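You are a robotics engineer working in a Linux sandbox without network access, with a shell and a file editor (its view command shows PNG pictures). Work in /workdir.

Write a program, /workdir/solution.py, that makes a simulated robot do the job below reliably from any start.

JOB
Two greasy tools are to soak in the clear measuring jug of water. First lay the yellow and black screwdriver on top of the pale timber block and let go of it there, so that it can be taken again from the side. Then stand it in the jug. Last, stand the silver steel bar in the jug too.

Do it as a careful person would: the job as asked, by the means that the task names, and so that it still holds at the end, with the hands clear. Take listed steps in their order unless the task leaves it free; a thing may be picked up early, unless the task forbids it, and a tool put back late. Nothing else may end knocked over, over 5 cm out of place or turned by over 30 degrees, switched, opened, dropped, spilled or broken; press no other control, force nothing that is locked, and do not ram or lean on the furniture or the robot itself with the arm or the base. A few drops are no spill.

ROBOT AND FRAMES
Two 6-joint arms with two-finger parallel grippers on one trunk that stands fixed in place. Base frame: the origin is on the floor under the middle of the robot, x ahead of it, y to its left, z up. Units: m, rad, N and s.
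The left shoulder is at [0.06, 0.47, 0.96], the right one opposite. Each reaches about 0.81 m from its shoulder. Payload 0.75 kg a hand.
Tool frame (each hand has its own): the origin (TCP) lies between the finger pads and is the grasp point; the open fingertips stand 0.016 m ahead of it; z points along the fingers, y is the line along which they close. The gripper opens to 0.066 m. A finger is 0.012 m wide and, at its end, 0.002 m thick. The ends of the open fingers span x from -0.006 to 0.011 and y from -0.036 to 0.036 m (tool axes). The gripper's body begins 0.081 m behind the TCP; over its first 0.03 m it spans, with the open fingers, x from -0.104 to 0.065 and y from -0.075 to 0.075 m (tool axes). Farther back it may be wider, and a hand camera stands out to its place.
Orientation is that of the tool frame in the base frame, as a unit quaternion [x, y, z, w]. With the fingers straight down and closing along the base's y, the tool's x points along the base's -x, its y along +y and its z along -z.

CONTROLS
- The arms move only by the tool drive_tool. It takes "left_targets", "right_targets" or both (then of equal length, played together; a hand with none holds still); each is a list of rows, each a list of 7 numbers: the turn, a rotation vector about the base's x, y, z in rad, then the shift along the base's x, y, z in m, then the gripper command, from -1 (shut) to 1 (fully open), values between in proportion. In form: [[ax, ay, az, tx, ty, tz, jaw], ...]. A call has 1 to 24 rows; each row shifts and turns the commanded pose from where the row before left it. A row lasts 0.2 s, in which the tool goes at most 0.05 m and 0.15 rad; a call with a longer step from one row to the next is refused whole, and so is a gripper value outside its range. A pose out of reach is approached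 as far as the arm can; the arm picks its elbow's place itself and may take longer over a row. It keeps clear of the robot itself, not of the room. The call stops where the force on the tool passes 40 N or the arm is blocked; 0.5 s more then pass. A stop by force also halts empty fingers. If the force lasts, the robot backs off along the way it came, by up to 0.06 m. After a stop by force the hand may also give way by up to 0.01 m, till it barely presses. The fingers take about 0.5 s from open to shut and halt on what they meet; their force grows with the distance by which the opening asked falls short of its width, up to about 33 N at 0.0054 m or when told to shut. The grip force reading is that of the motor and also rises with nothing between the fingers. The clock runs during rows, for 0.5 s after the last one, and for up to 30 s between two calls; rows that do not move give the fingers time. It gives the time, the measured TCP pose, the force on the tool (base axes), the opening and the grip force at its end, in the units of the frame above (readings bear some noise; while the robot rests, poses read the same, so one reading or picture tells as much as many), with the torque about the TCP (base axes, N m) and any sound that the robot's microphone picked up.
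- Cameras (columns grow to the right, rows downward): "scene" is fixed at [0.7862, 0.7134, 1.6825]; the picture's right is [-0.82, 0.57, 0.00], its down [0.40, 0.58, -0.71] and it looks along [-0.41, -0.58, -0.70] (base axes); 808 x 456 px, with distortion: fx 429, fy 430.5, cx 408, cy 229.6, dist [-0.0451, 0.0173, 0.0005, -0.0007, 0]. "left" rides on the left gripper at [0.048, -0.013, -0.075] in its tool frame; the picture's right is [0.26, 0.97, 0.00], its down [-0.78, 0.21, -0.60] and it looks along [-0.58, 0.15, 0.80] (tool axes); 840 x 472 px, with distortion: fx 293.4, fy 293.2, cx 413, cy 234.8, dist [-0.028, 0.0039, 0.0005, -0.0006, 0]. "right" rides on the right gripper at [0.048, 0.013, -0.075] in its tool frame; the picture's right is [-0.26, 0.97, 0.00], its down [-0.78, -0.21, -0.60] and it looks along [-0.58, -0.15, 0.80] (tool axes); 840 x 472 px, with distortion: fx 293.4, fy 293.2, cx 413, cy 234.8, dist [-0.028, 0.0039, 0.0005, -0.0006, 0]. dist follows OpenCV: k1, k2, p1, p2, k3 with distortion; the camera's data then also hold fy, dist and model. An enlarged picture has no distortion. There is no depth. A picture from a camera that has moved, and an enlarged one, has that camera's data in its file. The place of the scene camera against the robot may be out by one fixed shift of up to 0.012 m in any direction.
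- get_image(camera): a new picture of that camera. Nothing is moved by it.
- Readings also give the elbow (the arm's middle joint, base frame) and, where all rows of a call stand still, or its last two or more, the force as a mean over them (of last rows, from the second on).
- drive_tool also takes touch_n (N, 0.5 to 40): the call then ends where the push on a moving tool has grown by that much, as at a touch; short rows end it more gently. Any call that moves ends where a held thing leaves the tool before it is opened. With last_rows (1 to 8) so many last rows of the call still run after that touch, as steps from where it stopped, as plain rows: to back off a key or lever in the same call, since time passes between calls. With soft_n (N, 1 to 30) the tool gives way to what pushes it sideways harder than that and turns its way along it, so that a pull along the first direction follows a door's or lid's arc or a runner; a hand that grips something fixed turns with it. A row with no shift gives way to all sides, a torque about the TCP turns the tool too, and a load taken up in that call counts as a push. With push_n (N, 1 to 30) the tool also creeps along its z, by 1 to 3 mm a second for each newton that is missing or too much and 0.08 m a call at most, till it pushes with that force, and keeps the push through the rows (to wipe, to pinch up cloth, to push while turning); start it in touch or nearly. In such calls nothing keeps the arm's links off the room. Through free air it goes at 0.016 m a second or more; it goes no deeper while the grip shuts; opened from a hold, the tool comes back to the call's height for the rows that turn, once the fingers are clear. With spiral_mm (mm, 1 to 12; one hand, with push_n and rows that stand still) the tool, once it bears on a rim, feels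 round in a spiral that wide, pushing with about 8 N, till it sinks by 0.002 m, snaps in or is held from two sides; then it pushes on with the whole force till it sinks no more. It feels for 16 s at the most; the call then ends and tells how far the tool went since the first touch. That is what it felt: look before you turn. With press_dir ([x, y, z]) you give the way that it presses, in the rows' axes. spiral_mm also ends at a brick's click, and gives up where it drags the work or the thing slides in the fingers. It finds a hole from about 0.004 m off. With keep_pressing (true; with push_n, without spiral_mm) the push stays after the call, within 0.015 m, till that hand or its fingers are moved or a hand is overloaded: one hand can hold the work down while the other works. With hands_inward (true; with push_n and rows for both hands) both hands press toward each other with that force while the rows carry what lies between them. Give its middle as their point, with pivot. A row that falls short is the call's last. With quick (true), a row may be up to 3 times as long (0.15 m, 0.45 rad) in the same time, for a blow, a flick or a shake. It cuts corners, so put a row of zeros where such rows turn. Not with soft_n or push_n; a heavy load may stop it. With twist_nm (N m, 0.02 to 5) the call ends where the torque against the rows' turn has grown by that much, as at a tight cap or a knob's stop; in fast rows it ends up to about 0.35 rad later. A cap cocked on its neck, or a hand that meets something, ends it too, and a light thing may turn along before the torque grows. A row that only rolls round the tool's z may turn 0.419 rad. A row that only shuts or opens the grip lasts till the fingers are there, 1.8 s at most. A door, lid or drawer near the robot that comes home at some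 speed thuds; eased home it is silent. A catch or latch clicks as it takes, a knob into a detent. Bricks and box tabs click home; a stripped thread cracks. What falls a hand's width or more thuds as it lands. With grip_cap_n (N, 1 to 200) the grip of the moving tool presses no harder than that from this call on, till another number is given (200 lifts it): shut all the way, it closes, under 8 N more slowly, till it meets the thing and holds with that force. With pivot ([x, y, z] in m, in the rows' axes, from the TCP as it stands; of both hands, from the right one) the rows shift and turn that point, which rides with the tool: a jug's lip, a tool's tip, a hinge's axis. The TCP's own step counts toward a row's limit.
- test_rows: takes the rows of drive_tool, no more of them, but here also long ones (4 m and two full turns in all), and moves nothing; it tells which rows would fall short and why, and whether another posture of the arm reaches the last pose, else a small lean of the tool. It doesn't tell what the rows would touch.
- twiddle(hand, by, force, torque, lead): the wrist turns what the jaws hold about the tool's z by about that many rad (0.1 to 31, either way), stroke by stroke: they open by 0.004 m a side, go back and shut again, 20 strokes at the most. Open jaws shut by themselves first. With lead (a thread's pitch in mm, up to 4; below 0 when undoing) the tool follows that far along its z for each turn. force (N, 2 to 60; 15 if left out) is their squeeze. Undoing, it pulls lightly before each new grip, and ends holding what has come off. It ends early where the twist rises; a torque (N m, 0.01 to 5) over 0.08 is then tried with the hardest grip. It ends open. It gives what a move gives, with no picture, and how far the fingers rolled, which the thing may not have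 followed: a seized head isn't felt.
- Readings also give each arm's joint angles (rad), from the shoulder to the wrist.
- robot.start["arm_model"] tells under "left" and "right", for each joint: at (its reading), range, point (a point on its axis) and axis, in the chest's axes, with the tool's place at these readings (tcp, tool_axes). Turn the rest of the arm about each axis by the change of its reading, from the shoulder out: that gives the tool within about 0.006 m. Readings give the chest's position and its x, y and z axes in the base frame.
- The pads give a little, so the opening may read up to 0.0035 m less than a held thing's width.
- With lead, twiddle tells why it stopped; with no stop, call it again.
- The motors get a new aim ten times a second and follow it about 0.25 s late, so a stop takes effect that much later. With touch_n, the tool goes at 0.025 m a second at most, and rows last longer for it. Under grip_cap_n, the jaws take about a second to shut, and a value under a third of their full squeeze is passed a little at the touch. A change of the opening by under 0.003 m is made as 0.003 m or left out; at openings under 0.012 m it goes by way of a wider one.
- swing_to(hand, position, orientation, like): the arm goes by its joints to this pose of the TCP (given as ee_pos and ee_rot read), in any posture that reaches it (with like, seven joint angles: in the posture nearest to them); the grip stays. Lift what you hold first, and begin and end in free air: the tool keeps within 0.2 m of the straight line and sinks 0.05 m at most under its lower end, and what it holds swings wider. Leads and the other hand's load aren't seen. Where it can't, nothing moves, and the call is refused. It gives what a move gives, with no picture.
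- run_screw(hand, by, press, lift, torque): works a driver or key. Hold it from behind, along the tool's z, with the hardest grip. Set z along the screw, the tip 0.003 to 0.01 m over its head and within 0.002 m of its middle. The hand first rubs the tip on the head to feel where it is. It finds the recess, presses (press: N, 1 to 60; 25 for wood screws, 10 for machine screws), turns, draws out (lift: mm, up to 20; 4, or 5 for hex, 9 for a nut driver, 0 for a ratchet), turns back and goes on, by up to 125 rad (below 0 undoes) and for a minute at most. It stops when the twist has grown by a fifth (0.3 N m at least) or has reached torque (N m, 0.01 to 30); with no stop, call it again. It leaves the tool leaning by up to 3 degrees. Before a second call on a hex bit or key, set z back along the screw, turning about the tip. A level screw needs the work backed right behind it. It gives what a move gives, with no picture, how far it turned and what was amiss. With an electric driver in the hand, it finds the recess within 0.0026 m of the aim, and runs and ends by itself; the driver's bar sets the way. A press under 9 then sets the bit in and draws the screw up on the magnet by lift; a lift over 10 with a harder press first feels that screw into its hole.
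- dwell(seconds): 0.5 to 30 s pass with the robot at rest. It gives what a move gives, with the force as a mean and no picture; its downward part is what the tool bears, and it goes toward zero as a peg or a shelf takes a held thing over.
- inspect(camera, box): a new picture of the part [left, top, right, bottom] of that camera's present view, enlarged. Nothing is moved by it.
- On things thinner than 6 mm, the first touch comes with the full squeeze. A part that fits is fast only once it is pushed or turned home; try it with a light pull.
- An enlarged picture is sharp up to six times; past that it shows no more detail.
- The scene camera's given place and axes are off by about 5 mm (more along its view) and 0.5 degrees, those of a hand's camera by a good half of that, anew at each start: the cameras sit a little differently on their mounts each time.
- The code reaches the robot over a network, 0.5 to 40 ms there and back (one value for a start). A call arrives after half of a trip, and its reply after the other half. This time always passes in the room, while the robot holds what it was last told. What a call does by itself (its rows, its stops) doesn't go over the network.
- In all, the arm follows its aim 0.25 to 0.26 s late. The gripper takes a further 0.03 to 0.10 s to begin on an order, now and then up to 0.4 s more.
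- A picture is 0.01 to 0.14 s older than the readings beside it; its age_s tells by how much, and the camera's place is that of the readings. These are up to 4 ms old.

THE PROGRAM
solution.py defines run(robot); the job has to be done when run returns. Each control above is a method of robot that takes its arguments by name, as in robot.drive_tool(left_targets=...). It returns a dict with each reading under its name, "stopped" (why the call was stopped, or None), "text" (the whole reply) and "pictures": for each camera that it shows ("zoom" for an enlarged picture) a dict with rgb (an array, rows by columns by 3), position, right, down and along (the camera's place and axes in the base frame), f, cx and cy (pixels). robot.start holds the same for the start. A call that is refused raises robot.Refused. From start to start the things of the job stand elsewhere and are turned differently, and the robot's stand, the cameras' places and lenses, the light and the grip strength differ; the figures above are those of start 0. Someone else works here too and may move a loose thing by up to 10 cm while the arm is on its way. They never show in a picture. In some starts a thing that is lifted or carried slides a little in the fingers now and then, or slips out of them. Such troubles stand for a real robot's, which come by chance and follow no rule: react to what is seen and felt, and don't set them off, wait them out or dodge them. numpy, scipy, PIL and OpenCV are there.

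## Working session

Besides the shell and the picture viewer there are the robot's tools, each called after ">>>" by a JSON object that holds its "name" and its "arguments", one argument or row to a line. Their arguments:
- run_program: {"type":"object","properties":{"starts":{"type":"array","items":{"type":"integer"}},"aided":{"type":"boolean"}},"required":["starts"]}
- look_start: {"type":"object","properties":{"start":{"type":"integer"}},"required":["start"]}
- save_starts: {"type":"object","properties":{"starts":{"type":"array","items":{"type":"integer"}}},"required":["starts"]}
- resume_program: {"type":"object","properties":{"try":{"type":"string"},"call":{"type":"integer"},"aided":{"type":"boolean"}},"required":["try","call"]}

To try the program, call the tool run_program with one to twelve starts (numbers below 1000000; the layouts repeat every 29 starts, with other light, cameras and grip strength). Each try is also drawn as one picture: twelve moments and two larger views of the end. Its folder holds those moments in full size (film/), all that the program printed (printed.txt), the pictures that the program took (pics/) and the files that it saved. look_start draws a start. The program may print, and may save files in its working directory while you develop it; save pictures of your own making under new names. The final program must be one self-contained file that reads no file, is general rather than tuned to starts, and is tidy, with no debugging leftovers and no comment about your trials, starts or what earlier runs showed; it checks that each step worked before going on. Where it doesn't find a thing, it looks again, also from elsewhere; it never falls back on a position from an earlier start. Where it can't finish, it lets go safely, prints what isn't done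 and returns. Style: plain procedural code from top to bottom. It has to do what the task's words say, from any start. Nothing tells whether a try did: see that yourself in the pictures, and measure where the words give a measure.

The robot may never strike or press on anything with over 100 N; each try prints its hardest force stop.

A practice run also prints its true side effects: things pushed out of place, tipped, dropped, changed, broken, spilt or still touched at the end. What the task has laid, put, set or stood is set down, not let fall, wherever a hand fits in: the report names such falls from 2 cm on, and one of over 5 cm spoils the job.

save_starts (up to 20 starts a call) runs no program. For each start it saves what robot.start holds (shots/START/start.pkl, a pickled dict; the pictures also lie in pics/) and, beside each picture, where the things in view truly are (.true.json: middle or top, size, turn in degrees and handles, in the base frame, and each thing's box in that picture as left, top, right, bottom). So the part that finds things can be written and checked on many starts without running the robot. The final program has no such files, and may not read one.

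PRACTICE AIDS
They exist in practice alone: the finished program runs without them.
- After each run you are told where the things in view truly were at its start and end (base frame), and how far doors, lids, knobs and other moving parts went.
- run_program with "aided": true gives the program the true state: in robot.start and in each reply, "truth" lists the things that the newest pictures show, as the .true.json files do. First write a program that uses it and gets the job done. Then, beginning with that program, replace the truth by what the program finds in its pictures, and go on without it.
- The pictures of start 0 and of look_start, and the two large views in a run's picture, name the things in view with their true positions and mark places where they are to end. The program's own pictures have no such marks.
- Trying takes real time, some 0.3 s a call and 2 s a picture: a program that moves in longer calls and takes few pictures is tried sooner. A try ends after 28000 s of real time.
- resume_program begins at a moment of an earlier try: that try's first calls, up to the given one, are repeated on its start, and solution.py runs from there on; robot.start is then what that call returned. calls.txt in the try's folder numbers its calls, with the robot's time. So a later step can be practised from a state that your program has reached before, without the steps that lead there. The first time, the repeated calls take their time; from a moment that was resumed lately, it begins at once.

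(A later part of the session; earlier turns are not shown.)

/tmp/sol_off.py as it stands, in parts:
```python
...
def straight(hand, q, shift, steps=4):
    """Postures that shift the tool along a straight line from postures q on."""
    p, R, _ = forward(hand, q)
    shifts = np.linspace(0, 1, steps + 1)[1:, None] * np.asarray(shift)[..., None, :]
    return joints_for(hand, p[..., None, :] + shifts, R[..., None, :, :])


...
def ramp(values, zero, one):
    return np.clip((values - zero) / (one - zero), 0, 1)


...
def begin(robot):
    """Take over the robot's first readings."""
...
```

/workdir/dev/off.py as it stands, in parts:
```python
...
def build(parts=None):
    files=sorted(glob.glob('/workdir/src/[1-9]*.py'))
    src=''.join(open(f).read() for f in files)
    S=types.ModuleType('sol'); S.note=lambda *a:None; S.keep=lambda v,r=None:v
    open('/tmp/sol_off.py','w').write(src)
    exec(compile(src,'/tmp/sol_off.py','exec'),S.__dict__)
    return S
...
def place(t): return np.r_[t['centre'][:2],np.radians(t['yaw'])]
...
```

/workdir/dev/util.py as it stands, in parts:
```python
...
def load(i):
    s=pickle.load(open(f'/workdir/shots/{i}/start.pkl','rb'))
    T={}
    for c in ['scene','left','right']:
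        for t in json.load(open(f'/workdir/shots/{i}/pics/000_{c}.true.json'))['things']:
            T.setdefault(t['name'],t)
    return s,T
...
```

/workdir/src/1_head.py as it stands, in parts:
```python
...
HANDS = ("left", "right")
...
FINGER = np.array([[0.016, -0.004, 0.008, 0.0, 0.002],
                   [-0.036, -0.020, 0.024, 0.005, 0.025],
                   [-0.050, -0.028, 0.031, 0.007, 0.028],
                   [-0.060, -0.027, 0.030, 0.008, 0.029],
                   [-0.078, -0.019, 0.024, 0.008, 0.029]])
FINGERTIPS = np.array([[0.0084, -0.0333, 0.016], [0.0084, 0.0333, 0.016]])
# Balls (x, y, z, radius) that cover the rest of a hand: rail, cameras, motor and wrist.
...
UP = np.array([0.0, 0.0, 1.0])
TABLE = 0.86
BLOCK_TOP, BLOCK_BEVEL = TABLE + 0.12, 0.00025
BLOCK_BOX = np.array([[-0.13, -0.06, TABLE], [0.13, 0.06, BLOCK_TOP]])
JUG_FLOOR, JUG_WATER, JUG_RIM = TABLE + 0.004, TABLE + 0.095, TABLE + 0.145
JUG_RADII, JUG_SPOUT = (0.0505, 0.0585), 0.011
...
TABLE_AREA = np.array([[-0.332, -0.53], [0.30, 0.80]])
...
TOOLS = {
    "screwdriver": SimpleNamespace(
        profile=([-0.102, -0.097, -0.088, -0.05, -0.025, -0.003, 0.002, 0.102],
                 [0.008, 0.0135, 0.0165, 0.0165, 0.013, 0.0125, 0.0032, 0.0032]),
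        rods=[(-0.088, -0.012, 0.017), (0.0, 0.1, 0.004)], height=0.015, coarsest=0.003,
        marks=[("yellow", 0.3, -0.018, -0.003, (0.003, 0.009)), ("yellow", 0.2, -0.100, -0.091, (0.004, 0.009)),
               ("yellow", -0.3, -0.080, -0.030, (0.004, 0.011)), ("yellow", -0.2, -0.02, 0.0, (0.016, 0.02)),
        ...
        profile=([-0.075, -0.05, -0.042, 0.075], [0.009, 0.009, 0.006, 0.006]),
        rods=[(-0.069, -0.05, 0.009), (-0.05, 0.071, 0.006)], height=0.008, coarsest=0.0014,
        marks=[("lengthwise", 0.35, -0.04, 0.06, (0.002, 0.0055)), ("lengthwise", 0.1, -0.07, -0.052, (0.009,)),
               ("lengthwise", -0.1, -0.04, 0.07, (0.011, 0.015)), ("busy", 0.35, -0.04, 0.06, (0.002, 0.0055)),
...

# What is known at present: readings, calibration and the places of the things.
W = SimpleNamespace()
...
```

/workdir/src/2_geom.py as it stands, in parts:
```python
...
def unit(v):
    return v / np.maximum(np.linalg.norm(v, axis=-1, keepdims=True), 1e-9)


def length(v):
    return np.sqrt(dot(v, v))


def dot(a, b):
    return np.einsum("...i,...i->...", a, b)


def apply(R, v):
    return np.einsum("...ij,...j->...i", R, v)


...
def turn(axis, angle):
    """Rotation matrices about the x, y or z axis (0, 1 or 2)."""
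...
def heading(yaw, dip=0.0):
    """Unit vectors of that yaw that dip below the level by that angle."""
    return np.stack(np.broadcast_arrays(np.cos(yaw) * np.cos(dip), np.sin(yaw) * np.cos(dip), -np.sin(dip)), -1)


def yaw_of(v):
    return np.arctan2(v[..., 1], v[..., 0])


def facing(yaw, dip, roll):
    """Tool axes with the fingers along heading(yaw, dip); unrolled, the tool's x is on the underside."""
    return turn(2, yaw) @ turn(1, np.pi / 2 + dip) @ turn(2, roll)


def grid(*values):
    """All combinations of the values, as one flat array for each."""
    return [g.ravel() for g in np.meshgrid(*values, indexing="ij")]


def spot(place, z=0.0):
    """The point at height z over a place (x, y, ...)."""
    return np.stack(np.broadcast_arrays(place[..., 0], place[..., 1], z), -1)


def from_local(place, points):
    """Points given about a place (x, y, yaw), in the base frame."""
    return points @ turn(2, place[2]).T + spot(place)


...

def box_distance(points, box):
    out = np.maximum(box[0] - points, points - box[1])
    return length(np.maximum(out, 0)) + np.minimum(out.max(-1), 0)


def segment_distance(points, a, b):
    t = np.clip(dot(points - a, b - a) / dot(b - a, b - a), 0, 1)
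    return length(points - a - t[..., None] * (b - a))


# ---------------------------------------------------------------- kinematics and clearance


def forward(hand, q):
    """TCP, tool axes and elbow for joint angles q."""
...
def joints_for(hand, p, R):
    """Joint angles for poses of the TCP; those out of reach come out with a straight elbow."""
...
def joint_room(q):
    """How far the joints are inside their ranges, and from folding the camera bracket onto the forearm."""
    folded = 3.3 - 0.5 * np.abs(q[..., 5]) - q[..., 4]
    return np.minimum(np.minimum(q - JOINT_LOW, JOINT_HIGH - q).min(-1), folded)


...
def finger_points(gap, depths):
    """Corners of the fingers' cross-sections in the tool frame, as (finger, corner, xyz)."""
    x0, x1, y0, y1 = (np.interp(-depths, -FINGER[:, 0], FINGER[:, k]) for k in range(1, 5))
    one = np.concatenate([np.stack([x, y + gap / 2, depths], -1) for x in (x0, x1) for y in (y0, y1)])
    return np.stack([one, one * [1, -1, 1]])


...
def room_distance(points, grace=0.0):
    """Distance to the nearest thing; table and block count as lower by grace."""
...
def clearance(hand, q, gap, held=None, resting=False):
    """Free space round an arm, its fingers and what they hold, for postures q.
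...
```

```bash
cd /workdir && python3 - <<'E'
s=open('src/1_head.py').read()
s=s.replace("height=0.015, coarsest=0.003,","height=0.015, coarsest=0.003,\n        gap=0.05, middle_grips=(-0.038, -0.05, -0.065), end_grips=(-0.07,), slants=(35, 45, 55),")
s=s.replace("height=0.008, coarsest=0.0014,","height=0.008, coarsest=0.0014,\n        gap=0.034, middle_grips=(-0.008, -0.028, 0.012), end_grips=(-0.061, 0.054), slants=(50, 42, 58),")
open('src/1_head.py','w').write(s)
s=open('src/2_geom.py').read()
s=s.replace('''def grid(''','''def frame(first, second):
    """Axes of which the first is given and the second is as near as can be to the one given."""
    third = unit(np.cross(first, second))
    return np.stack(np.broadcast_arrays(first, np.cross(third, first), third), -1)


def grid(''')
open('src/2_geom.py','w').write(s)
E
cat > src/7_plan.py <<'E'


# ---------------------------------------------------------------- planning how to take and set down


def strain(q):
    """The cost of postures that are near the joints' limits or stretched out; endless beyond the limits."""
    room = joint_room(q)
    return np.where(room > 0, ramp(room, 0.25, 0.0) + ramp(q[..., 2], 1.1, 0.45), np.inf)


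def tightness(room):
    """The cost of passing things so closely."""
    return np.where(room > 0.002, 4 * ramp(room, 0.018, 0.002) ** 2, np.inf)


def cheapest(costs, added_costs, batch=30):
    """The index and the total cost of the best candidate, working out added costs only where they can matter."""
    totals, order = np.full(len(costs), np.inf), np.argsort(costs)
    for first in range(0, min(len(order), 1500), batch):
        some = order[first:first + batch]
        if costs[some[0]] >= totals.min():
            break
        totals[some] = costs[some] + added_costs(some)
    return totals.argmin(), totals.min()


def plan_grasp(hand, name, lie, grips, slants, flips=(1, -1)):
    """The best way to grip a lying tool at one of these places along it, with the fingers at one of these slants to it."""
    tool = TOOLS[name]
    s, slant, flip, lean = grid(grips, np.radians(slants), flips, np.radians([0, 6, -6, 13, -13, 21, -21, 30, -30]))
    onward = -np.sign(s)[:, None] * lie[1]
    R = frame(onward, -UP) @ turn(0, lean) @ turn(2, slant) @ facing(0.0, 0.0, flip * np.pi / 2)
    lowest = (R[:, 2] @ (finger_points(tool.gap, FINGER[:1, 0]).reshape(-1, 3) - PAD).T).min(1)
    depth = np.maximum((np.interp(s, *tool.profile) - 0.0015 + lowest) / R[:, 2, 2], 0.004)
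    p = lie[0] + s[:, None] * lie[1] - apply(R, PAD) - depth[:, None] * R[:, :, 2]
    q = joints_for(hand, p, R)
    away, up = straight(hand, q, -0.065 * R[:, :, 2]), straight(hand, q, 0.04 * UP, 2)
    path = np.concatenate([q[:, None], away, up], 1)
    costs = (strain(path).max(1) + 2 * np.abs(lean) + np.abs(slant - slant[0]) + 20 * np.abs(s - s[0])
             + np.where(depth < 0.016, 2 * ramp(depth, 0.011, 0.016), np.inf))
    k, cost = cheapest(costs, lambda some: tightness(clearance(hand, path[some], tool.gap, resting=True).min(1)))
    return SimpleNamespace(cost=cost, hand=hand, name=name, approach=[*away[k, ::-1], q[k]], lift=up[k],
                           held=(name, ((lie[0] - p[k]) @ R[k], lie[1] @ R[k])))


def block_lies(name):
    """Ways for a tool to lie on the block, and their costs: off its middle, near its edges or over them."""
    x, y, yaw = grid((0, -0.03, 0.03), (0, -0.022, 0.022), np.radians(np.arange(0, 360, 10)))
    middles, directions = np.c_[x, y, 0 * x + BLOCK_TOP + TOOLS[name].height], heading(yaw)
    along = np.r_[TOOLS[name].middle_grips[0], TOOLS[name].profile[0][0] + 0.02, TOOLS[name].profile[0][-1]]
    inside = (BLOCK_BOX[1, :2] - np.abs(middles[:, None] + along[:, None] * directions[:, None])[..., :2]).min(-1)
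    costs = 10 * np.hypot(x, y) + ramp(inside, np.array([0.05, 0.02, 0.02]), np.array([0.02, -0.02, -0.03])) @ [3, 1, 1.5]
    return from_local(W.block, middles), heading(yaw + W.block[2]), costs


def table_lies(name, near):
    """Ways for a tool to lie on a free part of the table, and their costs."""
    x, y, yaw = grid(*[np.arange(-0.3, 0.31, 0.05)] * 2, np.radians(np.arange(0, 360, 20)))
    middles = spot(near, TABLE + TOOLS[name].height) + np.c_[x, y, 0 * x]
    inside = (middles[:, :2] - W.panel[:2] - TABLE_AREA[0]).min(1)
    free = (inside > 0.08) & (room_distance(middles, 0.08) > 0.07)
    return middles[free], heading(yaw[free]), (3 * np.hypot(x, y) + ramp(inside, 0.15, 0.08))[free]


def plan_laying(hand, held, lies):
    """The best of these lies for the held tool, such that the hand by the jug can take it again from the side."""
    name, (middle, direction) = held
    tool = TOOLS[name]
    k, roll = grid(np.arange(len(lies[0])), np.radians([0, 12, -12, 25, -25, 180]))
    under = np.cross(direction, [0, 1, 0]) * np.sign(direction[0])
    R = frame(lies[1][k], -UP) @ turn(0, roll) @ frame(direction, under).T
    lowest = (R[:, 2] @ (finger_points(tool.gap, FINGER[:2, 0]).reshape(-1, 3) - middle).T).min(1) + tool.height
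    drop = np.maximum(0.002 - lowest, 0.001)
    q = joints_for(hand, lies[0][k] + drop[:, None] * UP - apply(R, middle), R)
    up = straight(hand, q, 0.05 * UP - 0.015 * R[:, :, 2])
    path = np.concatenate([up[:, ::-1], q[:, None]], 1)

    def added_costs(some):
        cost = tightness(clearance(hand, path[some[0]], tool.gap, held, resting=True).min())
        if cost == np.inf:
            return cost
        return cost + min(plan_grasp(jug_hand(), name, (lies[0][k[some[0]]], lies[1][k[some[0]]]), tool.end_grips[:1], tool.slants).cost, 8)

    costs = lies[2][k] + strain(path).max(1) + 2 * np.abs(np.sin(roll)) + np.where(drop < 0.015, 200 * drop, np.inf)
    best, cost = cheapest(costs, added_costs, 1)
    return SimpleNamespace(cost=cost, approach=path[best], retreat=up[best], gap=tool.gap, lie=(lies[0][k[best]], lies[1][k[best]]))


def jug_hand():
    return min(HANDS, key=lambda hand: length(W.shoulder[hand][:2] - W.jug[:2]) + 0.1 * (hand == "left"))


def leaning(name, feet, toward):
    """The angle at which a tool leans on the jug's wall toward that yaw, with its foot so far from the jug's middle."""
    ahead = dot(feet, heading(toward))
    radius = JUG_RADII[1] - 0.002 - max(TOOLS[name].profile[1])
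    return np.arctan2(np.sqrt(np.maximum(radius ** 2 - dot(feet, feet) + ahead ** 2, 0)) - ahead, JUG_RIM - JUG_FLOOR)


def standing_paths(hand, held, choices):
    """For each set of choices: the way into the jug and out of it, the tool's lie in the end, and the cost."""
    name, (middle, direction) = held
    toward, behind, aside, slack, drop, swing, pour, entry = choices.T
    half, sign = TOOLS[name].profile[0][-1], np.sign(middle @ direction)
    bearing = yaw_of(spot(W.jug) - W.shoulder[hand])
    feet = apply(turn(2, toward), np.c_[-behind, aside, 0 * aside])
    lean = leaning(name, feet, toward)
    R = frame(-heading(toward, lean - slack - np.pi / 2), heading(bearing + swing))
    R = R @ frame(sign * direction, np.cross(direction, [0, 1, 0]) * np.sign(direction[0])).T
    # The tool goes in tilted toward the arm, which takes less reach, and is righted as it sinks.
    out = np.array([1, 0.85, 0.65, 0.45, 0.25, 0.1, 0])
    tilted = turn(2, bearing) @ turn(1, -pour[:, None] * out) @ turn(2, -bearing) @ R[:, None]
    low = spot(W.jug, JUG_FLOOR + drop) + feet
    high = spot(W.jug, JUG_RIM + 0.028) + entry[:, None] * heading(bearing)
    inward = joints_for(hand, low[:, None] + out[:, None] * (high - low)[:, None] - apply(tilted, middle + sign * half * direction), tilted)
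    outward = straight(hand, inward[:, -1], 0.015 * UP - 0.075 * R[:, :, 2])
    rising = heading(toward, lean - np.pi / 2)
    costs = (strain(np.concatenate([inward, outward], 1)).max(1) + 0.4 * pour + 90 * drop + 20 * np.abs(aside)
             + (slack / 0.22) ** 2 + ramp(lean, 0.36, 0.5) + np.where(lean - slack > 0.07, 0, np.inf))
    if name == "screwdriver":
        costs += 3 * ramp(np.cos(toward - bearing), 0.1, -1.0) + 0.5 * ramp(behind, 0.01, 0.0)
    return inward, outward, (spot(low, JUG_FLOOR) + half * rising, -sign * rising), costs


def plan_standing(hand, held):
    """The best way to stand the held tool in the jug. The screwdriver is to lean out of the bar's way."""
    low = np.array([-np.pi, 0.0, -0.022, 0.03, 0.002, -np.pi, 0.0, -0.03])
    high = np.array([np.pi, 0.026, 0.022, 0.28, 0.013, np.pi, 1.1, 0.02])
    gap = 2 * np.interp(-held[1][0] @ held[1][1], *TOOLS[held[0]].profile) + 0.012

    def added_costs(choices):
        inward, outward, _, _ = standing_paths(hand, held, choices)
        return tightness(np.minimum(clearance(hand, inward, gap, held, resting=True).min(1), clearance(hand, outward, gap).min(1)))

    trials = W.random.uniform(low, high, (12000, 8))
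    for spread in (0.08, 0.05, 0.03, 0):
        k, cost = cheapest(standing_paths(hand, held, trials)[3], lambda some: added_costs(trials[some]))
        trials = np.clip(np.r_[[trials[k]], trials[k] + spread * (high - low) * W.random.normal(size=(120, 8))], low, high)
    inward, outward, lies, _ = standing_paths(hand, held, trials[:1])
    W.choice = trials[0]  # DEBUG
    return SimpleNamespace(cost=cost, approach=inward[0], retreat=outward[0], gap=gap, lie=(lies[0][0], lies[1][0]))


def plan_top_grasp(name, lie):
    """The best way for either hand to take a tool from above, near its centre of gravity."""
    return min((plan_grasp(hand, name, lie, TOOLS[name].middle_grips, (90, 75, 105, 60, 120)) for hand in HANDS),
               key=lambda plan: plan.cost)


def plan_side_grasp(name, lie):
    """The best way to take a tool from the side, by one end, such that it can be stood in the jug."""
    tool = TOOLS[name]
    plans, costs = [], []
    for hand, s, slant, flip in zip(*grid(HANDS, tool.end_grips, tool.slants, (1, -1))):
        plans.append(plan_grasp(str(hand), name, lie, [s], [slant], [flip]))
        costs.append(plans[-1].cost + 0.02 * abs(slant - tool.slants[0]) + (hand != jug_hand()) + 0.8)
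    k, cost = cheapest(np.array(costs), lambda some: max(plan_standing(plans[some[0]].hand, plans[some[0]].held).cost - 0.8, 0), 1)
    plans[k].cost = cost
    return plans[k]
E
sed -i 's/^FINGERTIPS = /PAD = np.array([0.002, 0.0, 0.0])\nFINGERTIPS = /' src/1_head.py
cat > dev/t_plan.py <<'E'
from off import *
from types import SimpleNamespace as NS
from scipy.spatial.transform import Rotation as Ro
S=build(); W=S.W
def setq(h,q):
    p,R,_=S.forward(h,q); W.reading[h+'_ee_pos']=p; W.reading[h+'_ee_rot']=Ro.from_matrix(R).as_quat()
PAN={}
def world(i):
    s,T=load(i); S.take_stock(NS(start=s)) if hasattr(S,'take_stock') else S.begin(NS(start=s)); W.reading=dict(s)
    if i+29<40: T={**load(i+29)[1],**T}
    g=lambda n:[t for k,t in T.items() if n in k]
    W.block=place(g('timber')[0]); W.jug=place(g('jug')[0]); W.jug[:2]-=.0155*S.heading(W.jug[2])[:2]
    W.panel=np.array([.632,.186,0])
    for n,o in(('start b',(0,.084)),('main sw',(.006,-.094)),('jog',(0,0))):
        if g(n): W.panel=np.r_[np.array(g(n)[0]['centre'][:2])-o,0]
    for h in S.HANDS:
        y=.25*np.sign(W.shoulder[h][1]); setq(h,S.joints_for(h,W.shoulder[h]+.24*S.heading(y)+.2*S.UP,S.facing(y,1.3,0.)))
    lie=lambda n,z:(S.spot(place(g(n)[0]),z),S.heading(place(g(n)[0])[2])) if g(n) else None
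    return lie('screwd',.875),lie('bar',.868)
def desc(g): return '%s %.1f s%.0f a%.0f x%+d'%(g.hand[0],g.cost,-1000*g.held[1][0]@g.held[1][1],np.degrees(np.arccos(abs(g.held[1][1][2]))),np.sign(g.held[1][0][0]))
if __name__=='__main__':
  for i in eval(sys.argv[1]):
    sd,bar=world(i); t=time.time(); b=S.yaw_of(S.spot(W.jug)-W.shoulder['right']); o='%2d r%.2f'%(i,S.length(W.jug[:2]-W.shoulder['right'][:2]))
    ch=lambda p:'%.1f to%4.0f sl%.0f dr%.0f sw%.0f po%.0f q3 %.2f'%(p.cost,np.degrees((W.choice[0]-b+np.pi)%(2*np.pi)-np.pi),np.degrees(W.choice[3]),W.choice[4]*1000,np.degrees(W.choice[5]),np.degrees(W.choice[6]),p.approach[:,2].min())
    g=S.plan_top_grasp('screwdriver',sd); l=S.plan_laying(g.hand,g.held,S.block_lies('screwdriver')); o+=' top '+desc(g)+' lay %.1f %3.0f %.0fs'%(l.cost,np.degrees(S.yaw_of(l.lie[1])-W.block[2])%180,time.time()-t)
    g=S.plan_side_grasp('screwdriver',l.lie); p=S.plan_standing(g.hand,g.held); o+=' | '+desc(g)+' '+ch(p); W.tools['screwdriver']=p.lie
    if bar: g=S.plan_side_grasp('bar',bar); t1=time.time(); p=S.plan_standing(g.hand,g.held); o+=' | '+desc(g)+' '+ch(p)+' %.0fs'%(time.time()-t1)
    print(o,'%.0fs'%(time.time()-t),flush=True)
E
cd dev; export OMP_NUM_THREADS=1; timeout 550 python3 t_plan.py 'range(0,4)' & cd /workdir/dev; OMP_NUM_THREADS=1 timeout 550 python3 t_plan.py 'range(4,8)'; wait
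```

```text
 4 r0.62 top l 0.0 s-36 a90 x-1 lay 1.9 160 0s | r 1.0 s-74 a45 x+1 0.8 to -84 sl9 dr2 sw-12 po13 q3 1.15 | r 4.8 s60 a58 x-1 4.4 to  52 sl5 dr13 sw43 po19 q3 1.11 5s 29s
 0 r0.65 top l 0.0 s-36 a90 x-1 lay 0.4   0 0s | r 1.4 s-71 a45 x-1 1.2 to  82 sl7 dr2 sw-12 po23 q3 1.04 | r 4.7 s60 a58 x-1 3.3 to  30 sl7 dr7 sw24 po41 q3 0.85 4s 37s
 1 r0.61 top l 0.0 s-40 a90 x+1 lay 1.5  20 0s | r 1.0 s-74 a45 x+1 0.8 to -71 sl9 dr2 sw-13 po15 q3 1.12 | r 3.2 s-68 a58 x+1 3.5 to  49 sl7 dr11 sw45 po18 q3 1.09 4s 28s
 5 r0.61 top l 0.0 s-36 a90 x-1 lay 1.8 170 0s | r 1.0 s-74 a45 x+1 0.7 to -67 sl8 dr2 sw-8 po15 q3 1.10 | r 2.9 s-70 a50 x+1 2.9 to  30 sl8 dr4 sw33 po17 q3 0.95 4s 45s
 2 r0.61 top l 0.0 s-36 a90 x-1 lay 2.1  50 2s | r 1.3 s-74 a35 x+1 1.2 to -85 sl8 dr3 sw8 po19 q3 1.09 | r 3.9 s63 a58 x+1 2.5 to -34 sl6 dr4 sw-29 po18 q3 1.07 4s 20s
 6 r0.58 top l 0.2 s-36 a90 x-1 lay 0.5  10 0s | r 0.9 s-74 a35 x+1 0.9 to -74 sl9 dr2 sw7 po21 q3 1.18 | r 2.5 s-67 a50 x-1 2.2 to -27 sl8 dr2 sw-16 po17 q3 1.33 5s 37s
 3 r0.61 top l 1.3 s-65 a75 x-1 lay 1.8 160 0s | r 1.0 s-74 a45 x+1 0.7 to -68 sl8 dr2 sw-14 po14 q3 1.09 | r 4.8 s63 a58 x+1 3.2 to   6 sl3 dr4 sw15 po18 q3 0.96 4s 28s
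 7 r0.48 top l 0.0 s-36 a90 x-1 lay 0.3  10 0s | r 0.9 s-72 a35 x-1 0.6 to -71 sl6 dr2 sw-50 po14 q3 1.23 | r 3.5 s-68 a58 x+1 3.6 to  15 sl6 dr2 sw24 po47 q3 1.77 4s 32s
```

```bash
cd /workdir && python3 - <<'E'
s=open('src/2_geom.py').read()
a=s.index("def box_distance"); b=s.index("# ---------------------------------------------------------------- kinematics")
s=s[:a]+'''def box_distance(points, box):
    """How far points are beyond the faces of a box."""
    x, y, z = (np.abs(points[..., k] - box[:, k].mean()) - np.ptp(box[:, k]) / 2 for k in range(3))
    return np.maximum(np.maximum(x, y), z)


def segment_distance(points, a, b):
    offset = points - a
    along = dot(offset, unit(b - a))
    nearest = np.clip(along, 0, length(b - a))
    return np.sqrt(np.abs(dot(offset, offset) + nearest * (nearest - 2 * along)))


'''+s[b:]
s=s.replace('''    return np.einsum("...i,...i->...", a, b)''','''    return sum(a[..., k] * b[..., k] for k in range(a.shape[-1]))''')
open('src/2_geom.py','w').write(s)
s=open('src/7_plan.py').read()
s=s.replace('''    return np.where(room > 0.002, 4 * ramp(room, 0.018, 0.002) ** 2, np.inf)''','''    return np.where(room > 0.002, 4 * ramp(room, 0.018, 0.002) ** 2, TOO_DEAR + 1 - 100 * room)''')
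s=s.replace('''stretched out; endless beyond the limits."""''','''stretched out."""''').replace("ramp(q[..., 2], 1.1, 0.45), np.inf)","ramp(q[..., 2], 1.1, 0.45), np.inf)")
a=s.index("def cheapest"); b=s.index("def plan_grasp")
s=s[:a]+'''def total_costs(costs, added_costs, batch=30, most=600):
    """Add further costs to those of the candidates that may still turn out the cheapest; the others become endless."""
    totals, order = np.full(len(costs), np.inf), np.argsort(costs)
    for first in range(0, min(len(order), most), batch):
        some = order[first:first + batch]
        if costs[some[0]] >= totals.min():
            break
        totals[some] = costs[some] + added_costs(some)
    return totals


def cheapest(costs, added_costs, batch=30):
    totals = total_costs(costs, added_costs, batch)
    return totals.argmin(), totals.min()


'''+s[b:]
s=s.replace("if cost == np.inf:","if cost > TOO_DEAR:")
a=s.index("    trials = W.random.uniform"); b=s.index("    inward, outward, lies, _")
s=s[:a]+'''    trials = W.random.uniform(low, high, (4000, 8))
    for spread in (0.15, 0.12, 0.09, 0.06, 0.04, 0):
        totals = total_costs(standing_paths(hand, held, trials)[3], lambda some: added_costs(trials[some]), most=180)
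        cost, parents = totals.min(), trials[np.argsort(totals)[np.arange(90) ** 2 // 1500]]
        trials = np.clip(np.r_[parents[:1], parents[1:] + spread * step * W.random.normal(size=(89, 8))], low, high)
'''+s[b:]
s=s.replace('''    low = np.array([-np.pi, 0.0, -0.022, 0.03, 0.002, -np.pi, 0.0, -0.03])
    high = np.array([np.pi, 0.026, 0.022, 0.28, 0.013, np.pi, 1.1, 0.02])
''','''    low = np.array([-4, 0.0, -0.022, 0.03, 0.002, -np.pi, 0.0, -0.03])
    high = np.array([4, 0.026, 0.022, 0.28, 0.013, np.pi, 1.1, 0.02])
    step = np.minimum(1.5 * (high - low), 2.5)
''')
open('src/7_plan.py','w').write(s)
s=open('src/1_head.py').read()
s=s.replace("# What is known","# Plans are chosen by their cost; from this cost on they cannot be carried out.\nTOO_DEAR = 40\n\n# What is known")
open('src/1_head.py','w').write(s)
E
cat > dev/t_plan2.py <<'E'
from t_plan import *
for i in eval(sys.argv[1]):
    sd,bar=world(i); b=S.yaw_of(S.spot(W.jug)-W.shoulder['right'])
    g=min([S.plan_grasp('right','bar',bar,[s],[54]) for s in(-.061,.054)],key=lambda g:g.cost); o='%d r%.2f '%(i,S.length(W.jug[:2]-W.shoulder['right'][:2]))+desc(g)
    for a in (None,0,30,-30,60,-60,90,120,180):
        if a is not None:
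            u=b+np.radians(a); f=-.012*S.heading(u); r=S.heading(u,S.leaning('screwdriver',f,u)-np.pi/2); W.tools['screwdriver']=(S.spot(W.jug,S.JUG_FLOOR)+f+.102*r,-r)
        t=time.time(); p=S.plan_standing('right',g.held); room=min(S.clearance('right',p.approach,p.gap,g.held,True).min(),S.clearance('right',p.retreat,p.gap).min())
        o+=' | %s: %.1f %.0fmm d%.0f'%(a,p.cost,room*1000,W.choice[4]*1000)
    print(o,'%.1fs'%(time.time()-t),flush=True)
E
cd dev; OMP_NUM_THREADS=1 timeout 550 python3 t_plan2.py 'range(0,8)' & cd /workdir/dev; OMP_NUM_THREADS=1 timeout 550 python3 t_plan2.py 'range(8,16)'; wait
```

```text
8 r0.66 r 0.0 s-66 a54 x-1 | None: 1.4 16mm d2 | 0: 41.6 -1mm d2 | 30: 4.7 5mm d9 | -30: 41.5 -1mm d2 | 60: 41.5 -2mm d2 | -60: 41.6 -2mm d2 | 90: 41.7 -2mm d2 | 120: 41.7 -2mm d2 | 180: 41.9 -2mm d2 0.5s
0 r0.65 r 1.5 s61 a54 x-1 | None: 1.3 15mm d2 | 0: 41.6 -1mm d2 | 30: 41.7 -2mm d2 | -30: 41.7 -2mm d2 | 60: 41.6 -1mm d2 | -60: 41.7 -2mm d2 | 90: 41.6 -2mm d2 | 120: 41.6 -1mm d2 | 180: 41.7 -2mm d2 0.5s
9 r0.56 r 1.5 s61 a54 x-1 | None: 0.6 15mm d2 | 0: 41.6 -2mm d2 | 30: 3.0 10mm d7 | -30: 41.6 -1mm d2 | 60: 2.9 8mm d2 | -60: 41.6 -2mm d2 | 90: 3.3 8mm d4 | 120: 41.6 -2mm d2 | 180: 41.7 -2mm d2 0.6s
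1 r0.61 r 0.0 s-66 a54 x-1 | None: 0.8 16mm d3 | 0: 41.5 -1mm d2 | 30: 41.5 -1mm d2 | -30: 41.6 -2mm d2 | 60: 41.5 -2mm d2 | -60: 41.5 -1mm d2 | 90: 41.6 -2mm d2 | 120: 41.6 -1mm d2 | 180: 41.6 -2mm d2 0.6s
10 r0.60 r 2.2 s-67 a54 x-1 | None: 0.7 18mm d2 | 0: 41.5 -1mm d2 | 30: 41.5 -1mm d2 | -30: 41.5 -1mm d2 | 60: 3.1 7mm d4 | -60: 4.5 3mm d6 | 90: 2.8 10mm d4 | 120: 41.5 -2mm d2 | 180: 41.6 -1mm d2 0.6s
2 r0.61 r 1.9 s64 a54 x+1 | None: 0.8 16mm d5 | 0: 41.6 -1mm d2 | 30: 41.6 -1mm d2 | -30: 41.6 -2mm d2 | 60: 41.6 -2mm d2 | -60: 41.6 -2mm d2 | 90: 4.0 4mm d2 | 120: 41.7 -2mm d2 | 180: 41.8 -2mm d2 0.6s
3 r0.61 r 1.5 s61 a54 x-1 | None: 0.8 15mm d2 | 0: 41.7 -2mm d2 | 30: 41.6 -1mm d2 | -30: 41.7 -1mm d2 | 60: 41.6 -2mm d2 | -60: 41.6 -2mm d2 | 90: 4.0 4mm d2 | 120: 41.6 -2mm d2 | 180: 41.7 -2mm d2 0.6s
11 r0.63 r 0.0 s-66 a54 x-1 | None: 1.0 16mm d3 | 0: 41.6 -2mm d2 | 30: 41.6 -2mm d2 | -30: 41.6 -2mm d2 | 60: 41.6 -1mm d2 | -60: 41.6 -1mm d2 | 90: 41.6 -2mm d2 | 120: 41.7 -1mm d2 | 180: 41.6 -1mm d2 0.6s
12 r0.64 r 2.4 s61 a54 x-1 | None: 1.0 15mm d2 | 0: 41.6 -1mm d2 | 30: 41.8 -1mm d2 | -30: 41.7 -2mm d2 | 60: 41.7 -1mm d2 | -60: 41.6 -2mm d2 | 90: 41.7 -2mm d2 | 120: 41.7 -2mm d2 | 180: 41.7 -2mm d2 0.6s
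4 r0.62 r 1.5 s61 a54 x-1 | None: 1.0 17mm d5 | 0: 41.6 -1mm d2 | 30: 41.8 -1mm d2 | -30: 41.7 -2mm d2 | 60: 3.7 7mm d8 | -60: 41.7 -1mm d2 | 90: 41.6 -2mm d2 | 120: 41.7 -2mm d2 | 180: 41.7 -2mm d2 0.6s
13 r0.62 r 0.0 s-66 a54 x-1 | None: 0.8 15mm d2 | 0: 41.6 -1mm d3 | 30: 41.6 -1mm d2 | -30: 41.5 -1mm d2 | 60: 41.6 -2mm d2 | -60: 41.6 -1mm d2 | 90: 41.7 -2mm d2 | 120: 41.6 -2mm d2 | 180: 41.7 -2mm d2 0.6s
5 r0.61 r 0.0 s-66 a54 x-1 | None: 0.7 16mm d2 | 0: 41.5 -2mm d2 | 30: 41.6 -2mm d2 | -30: 41.6 -2mm d2 | 60: 3.1 9mm d8 | -60: 41.6 -2mm d2 | 90: 41.7 -1mm d2 | 120: 41.7 -1mm d2 | 180: 41.6 -1mm d2 0.6s
6 r0.58 r 0.0 s-66 a54 x-1 | None: 0.7 16mm d2 | 0: 3.2 8mm d5 | 30: 41.5 -1mm d2 | -30: 41.6 -2mm d2 | 60: 41.5 -2mm d2 | -60: 41.6 -2mm d2 | 90: 3.1 8mm d3 | 120: 41.6 -1mm d2 | 180: 41.6 -1mm d2 0.6s
14 r0.63 r 2.1 s61 a54 x-1 | None: 1.0 15mm d2 | 0: 41.6 -1mm d2 | 30: 41.6 -2mm d2 | -30: 41.6 -1mm d2 | 60: 41.6 -1mm d2 | -60: 41.7 -2mm d2 | 90: 41.6 -2mm d2 | 120: 41.7 -2mm d2 | 180: 41.7 -2mm d2 0.6s
15 r0.60 r 1.5 s61 a54 x-1 | None: 0.7 15mm d3 | 0: 3.7 8mm d6 | 30: 3.8 7mm d8 | -30: 41.7 -2mm d2 | 60: 3.2 9mm d5 | -60: 41.6 -1mm d2 | 90: 41.6 -2mm d2 | 120: 3.5 7mm d6 | 180: 41.7 -2mm d2 0.6s
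7 r0.48 r 0.4 s-66 a54 x-1 | None: 0.6 16mm d2 | 0: 3.2 7mm d2 | 30: 4.0 8mm d12 | -30: 41.6 -1mm d2 | 60: 2.8 9mm d2 | -60: 2.9 10mm d9 | 90: 3.2 7mm d5 | 120: 2.7 9mm d3 | 180: 4.5 4mm d6 0.6s
```

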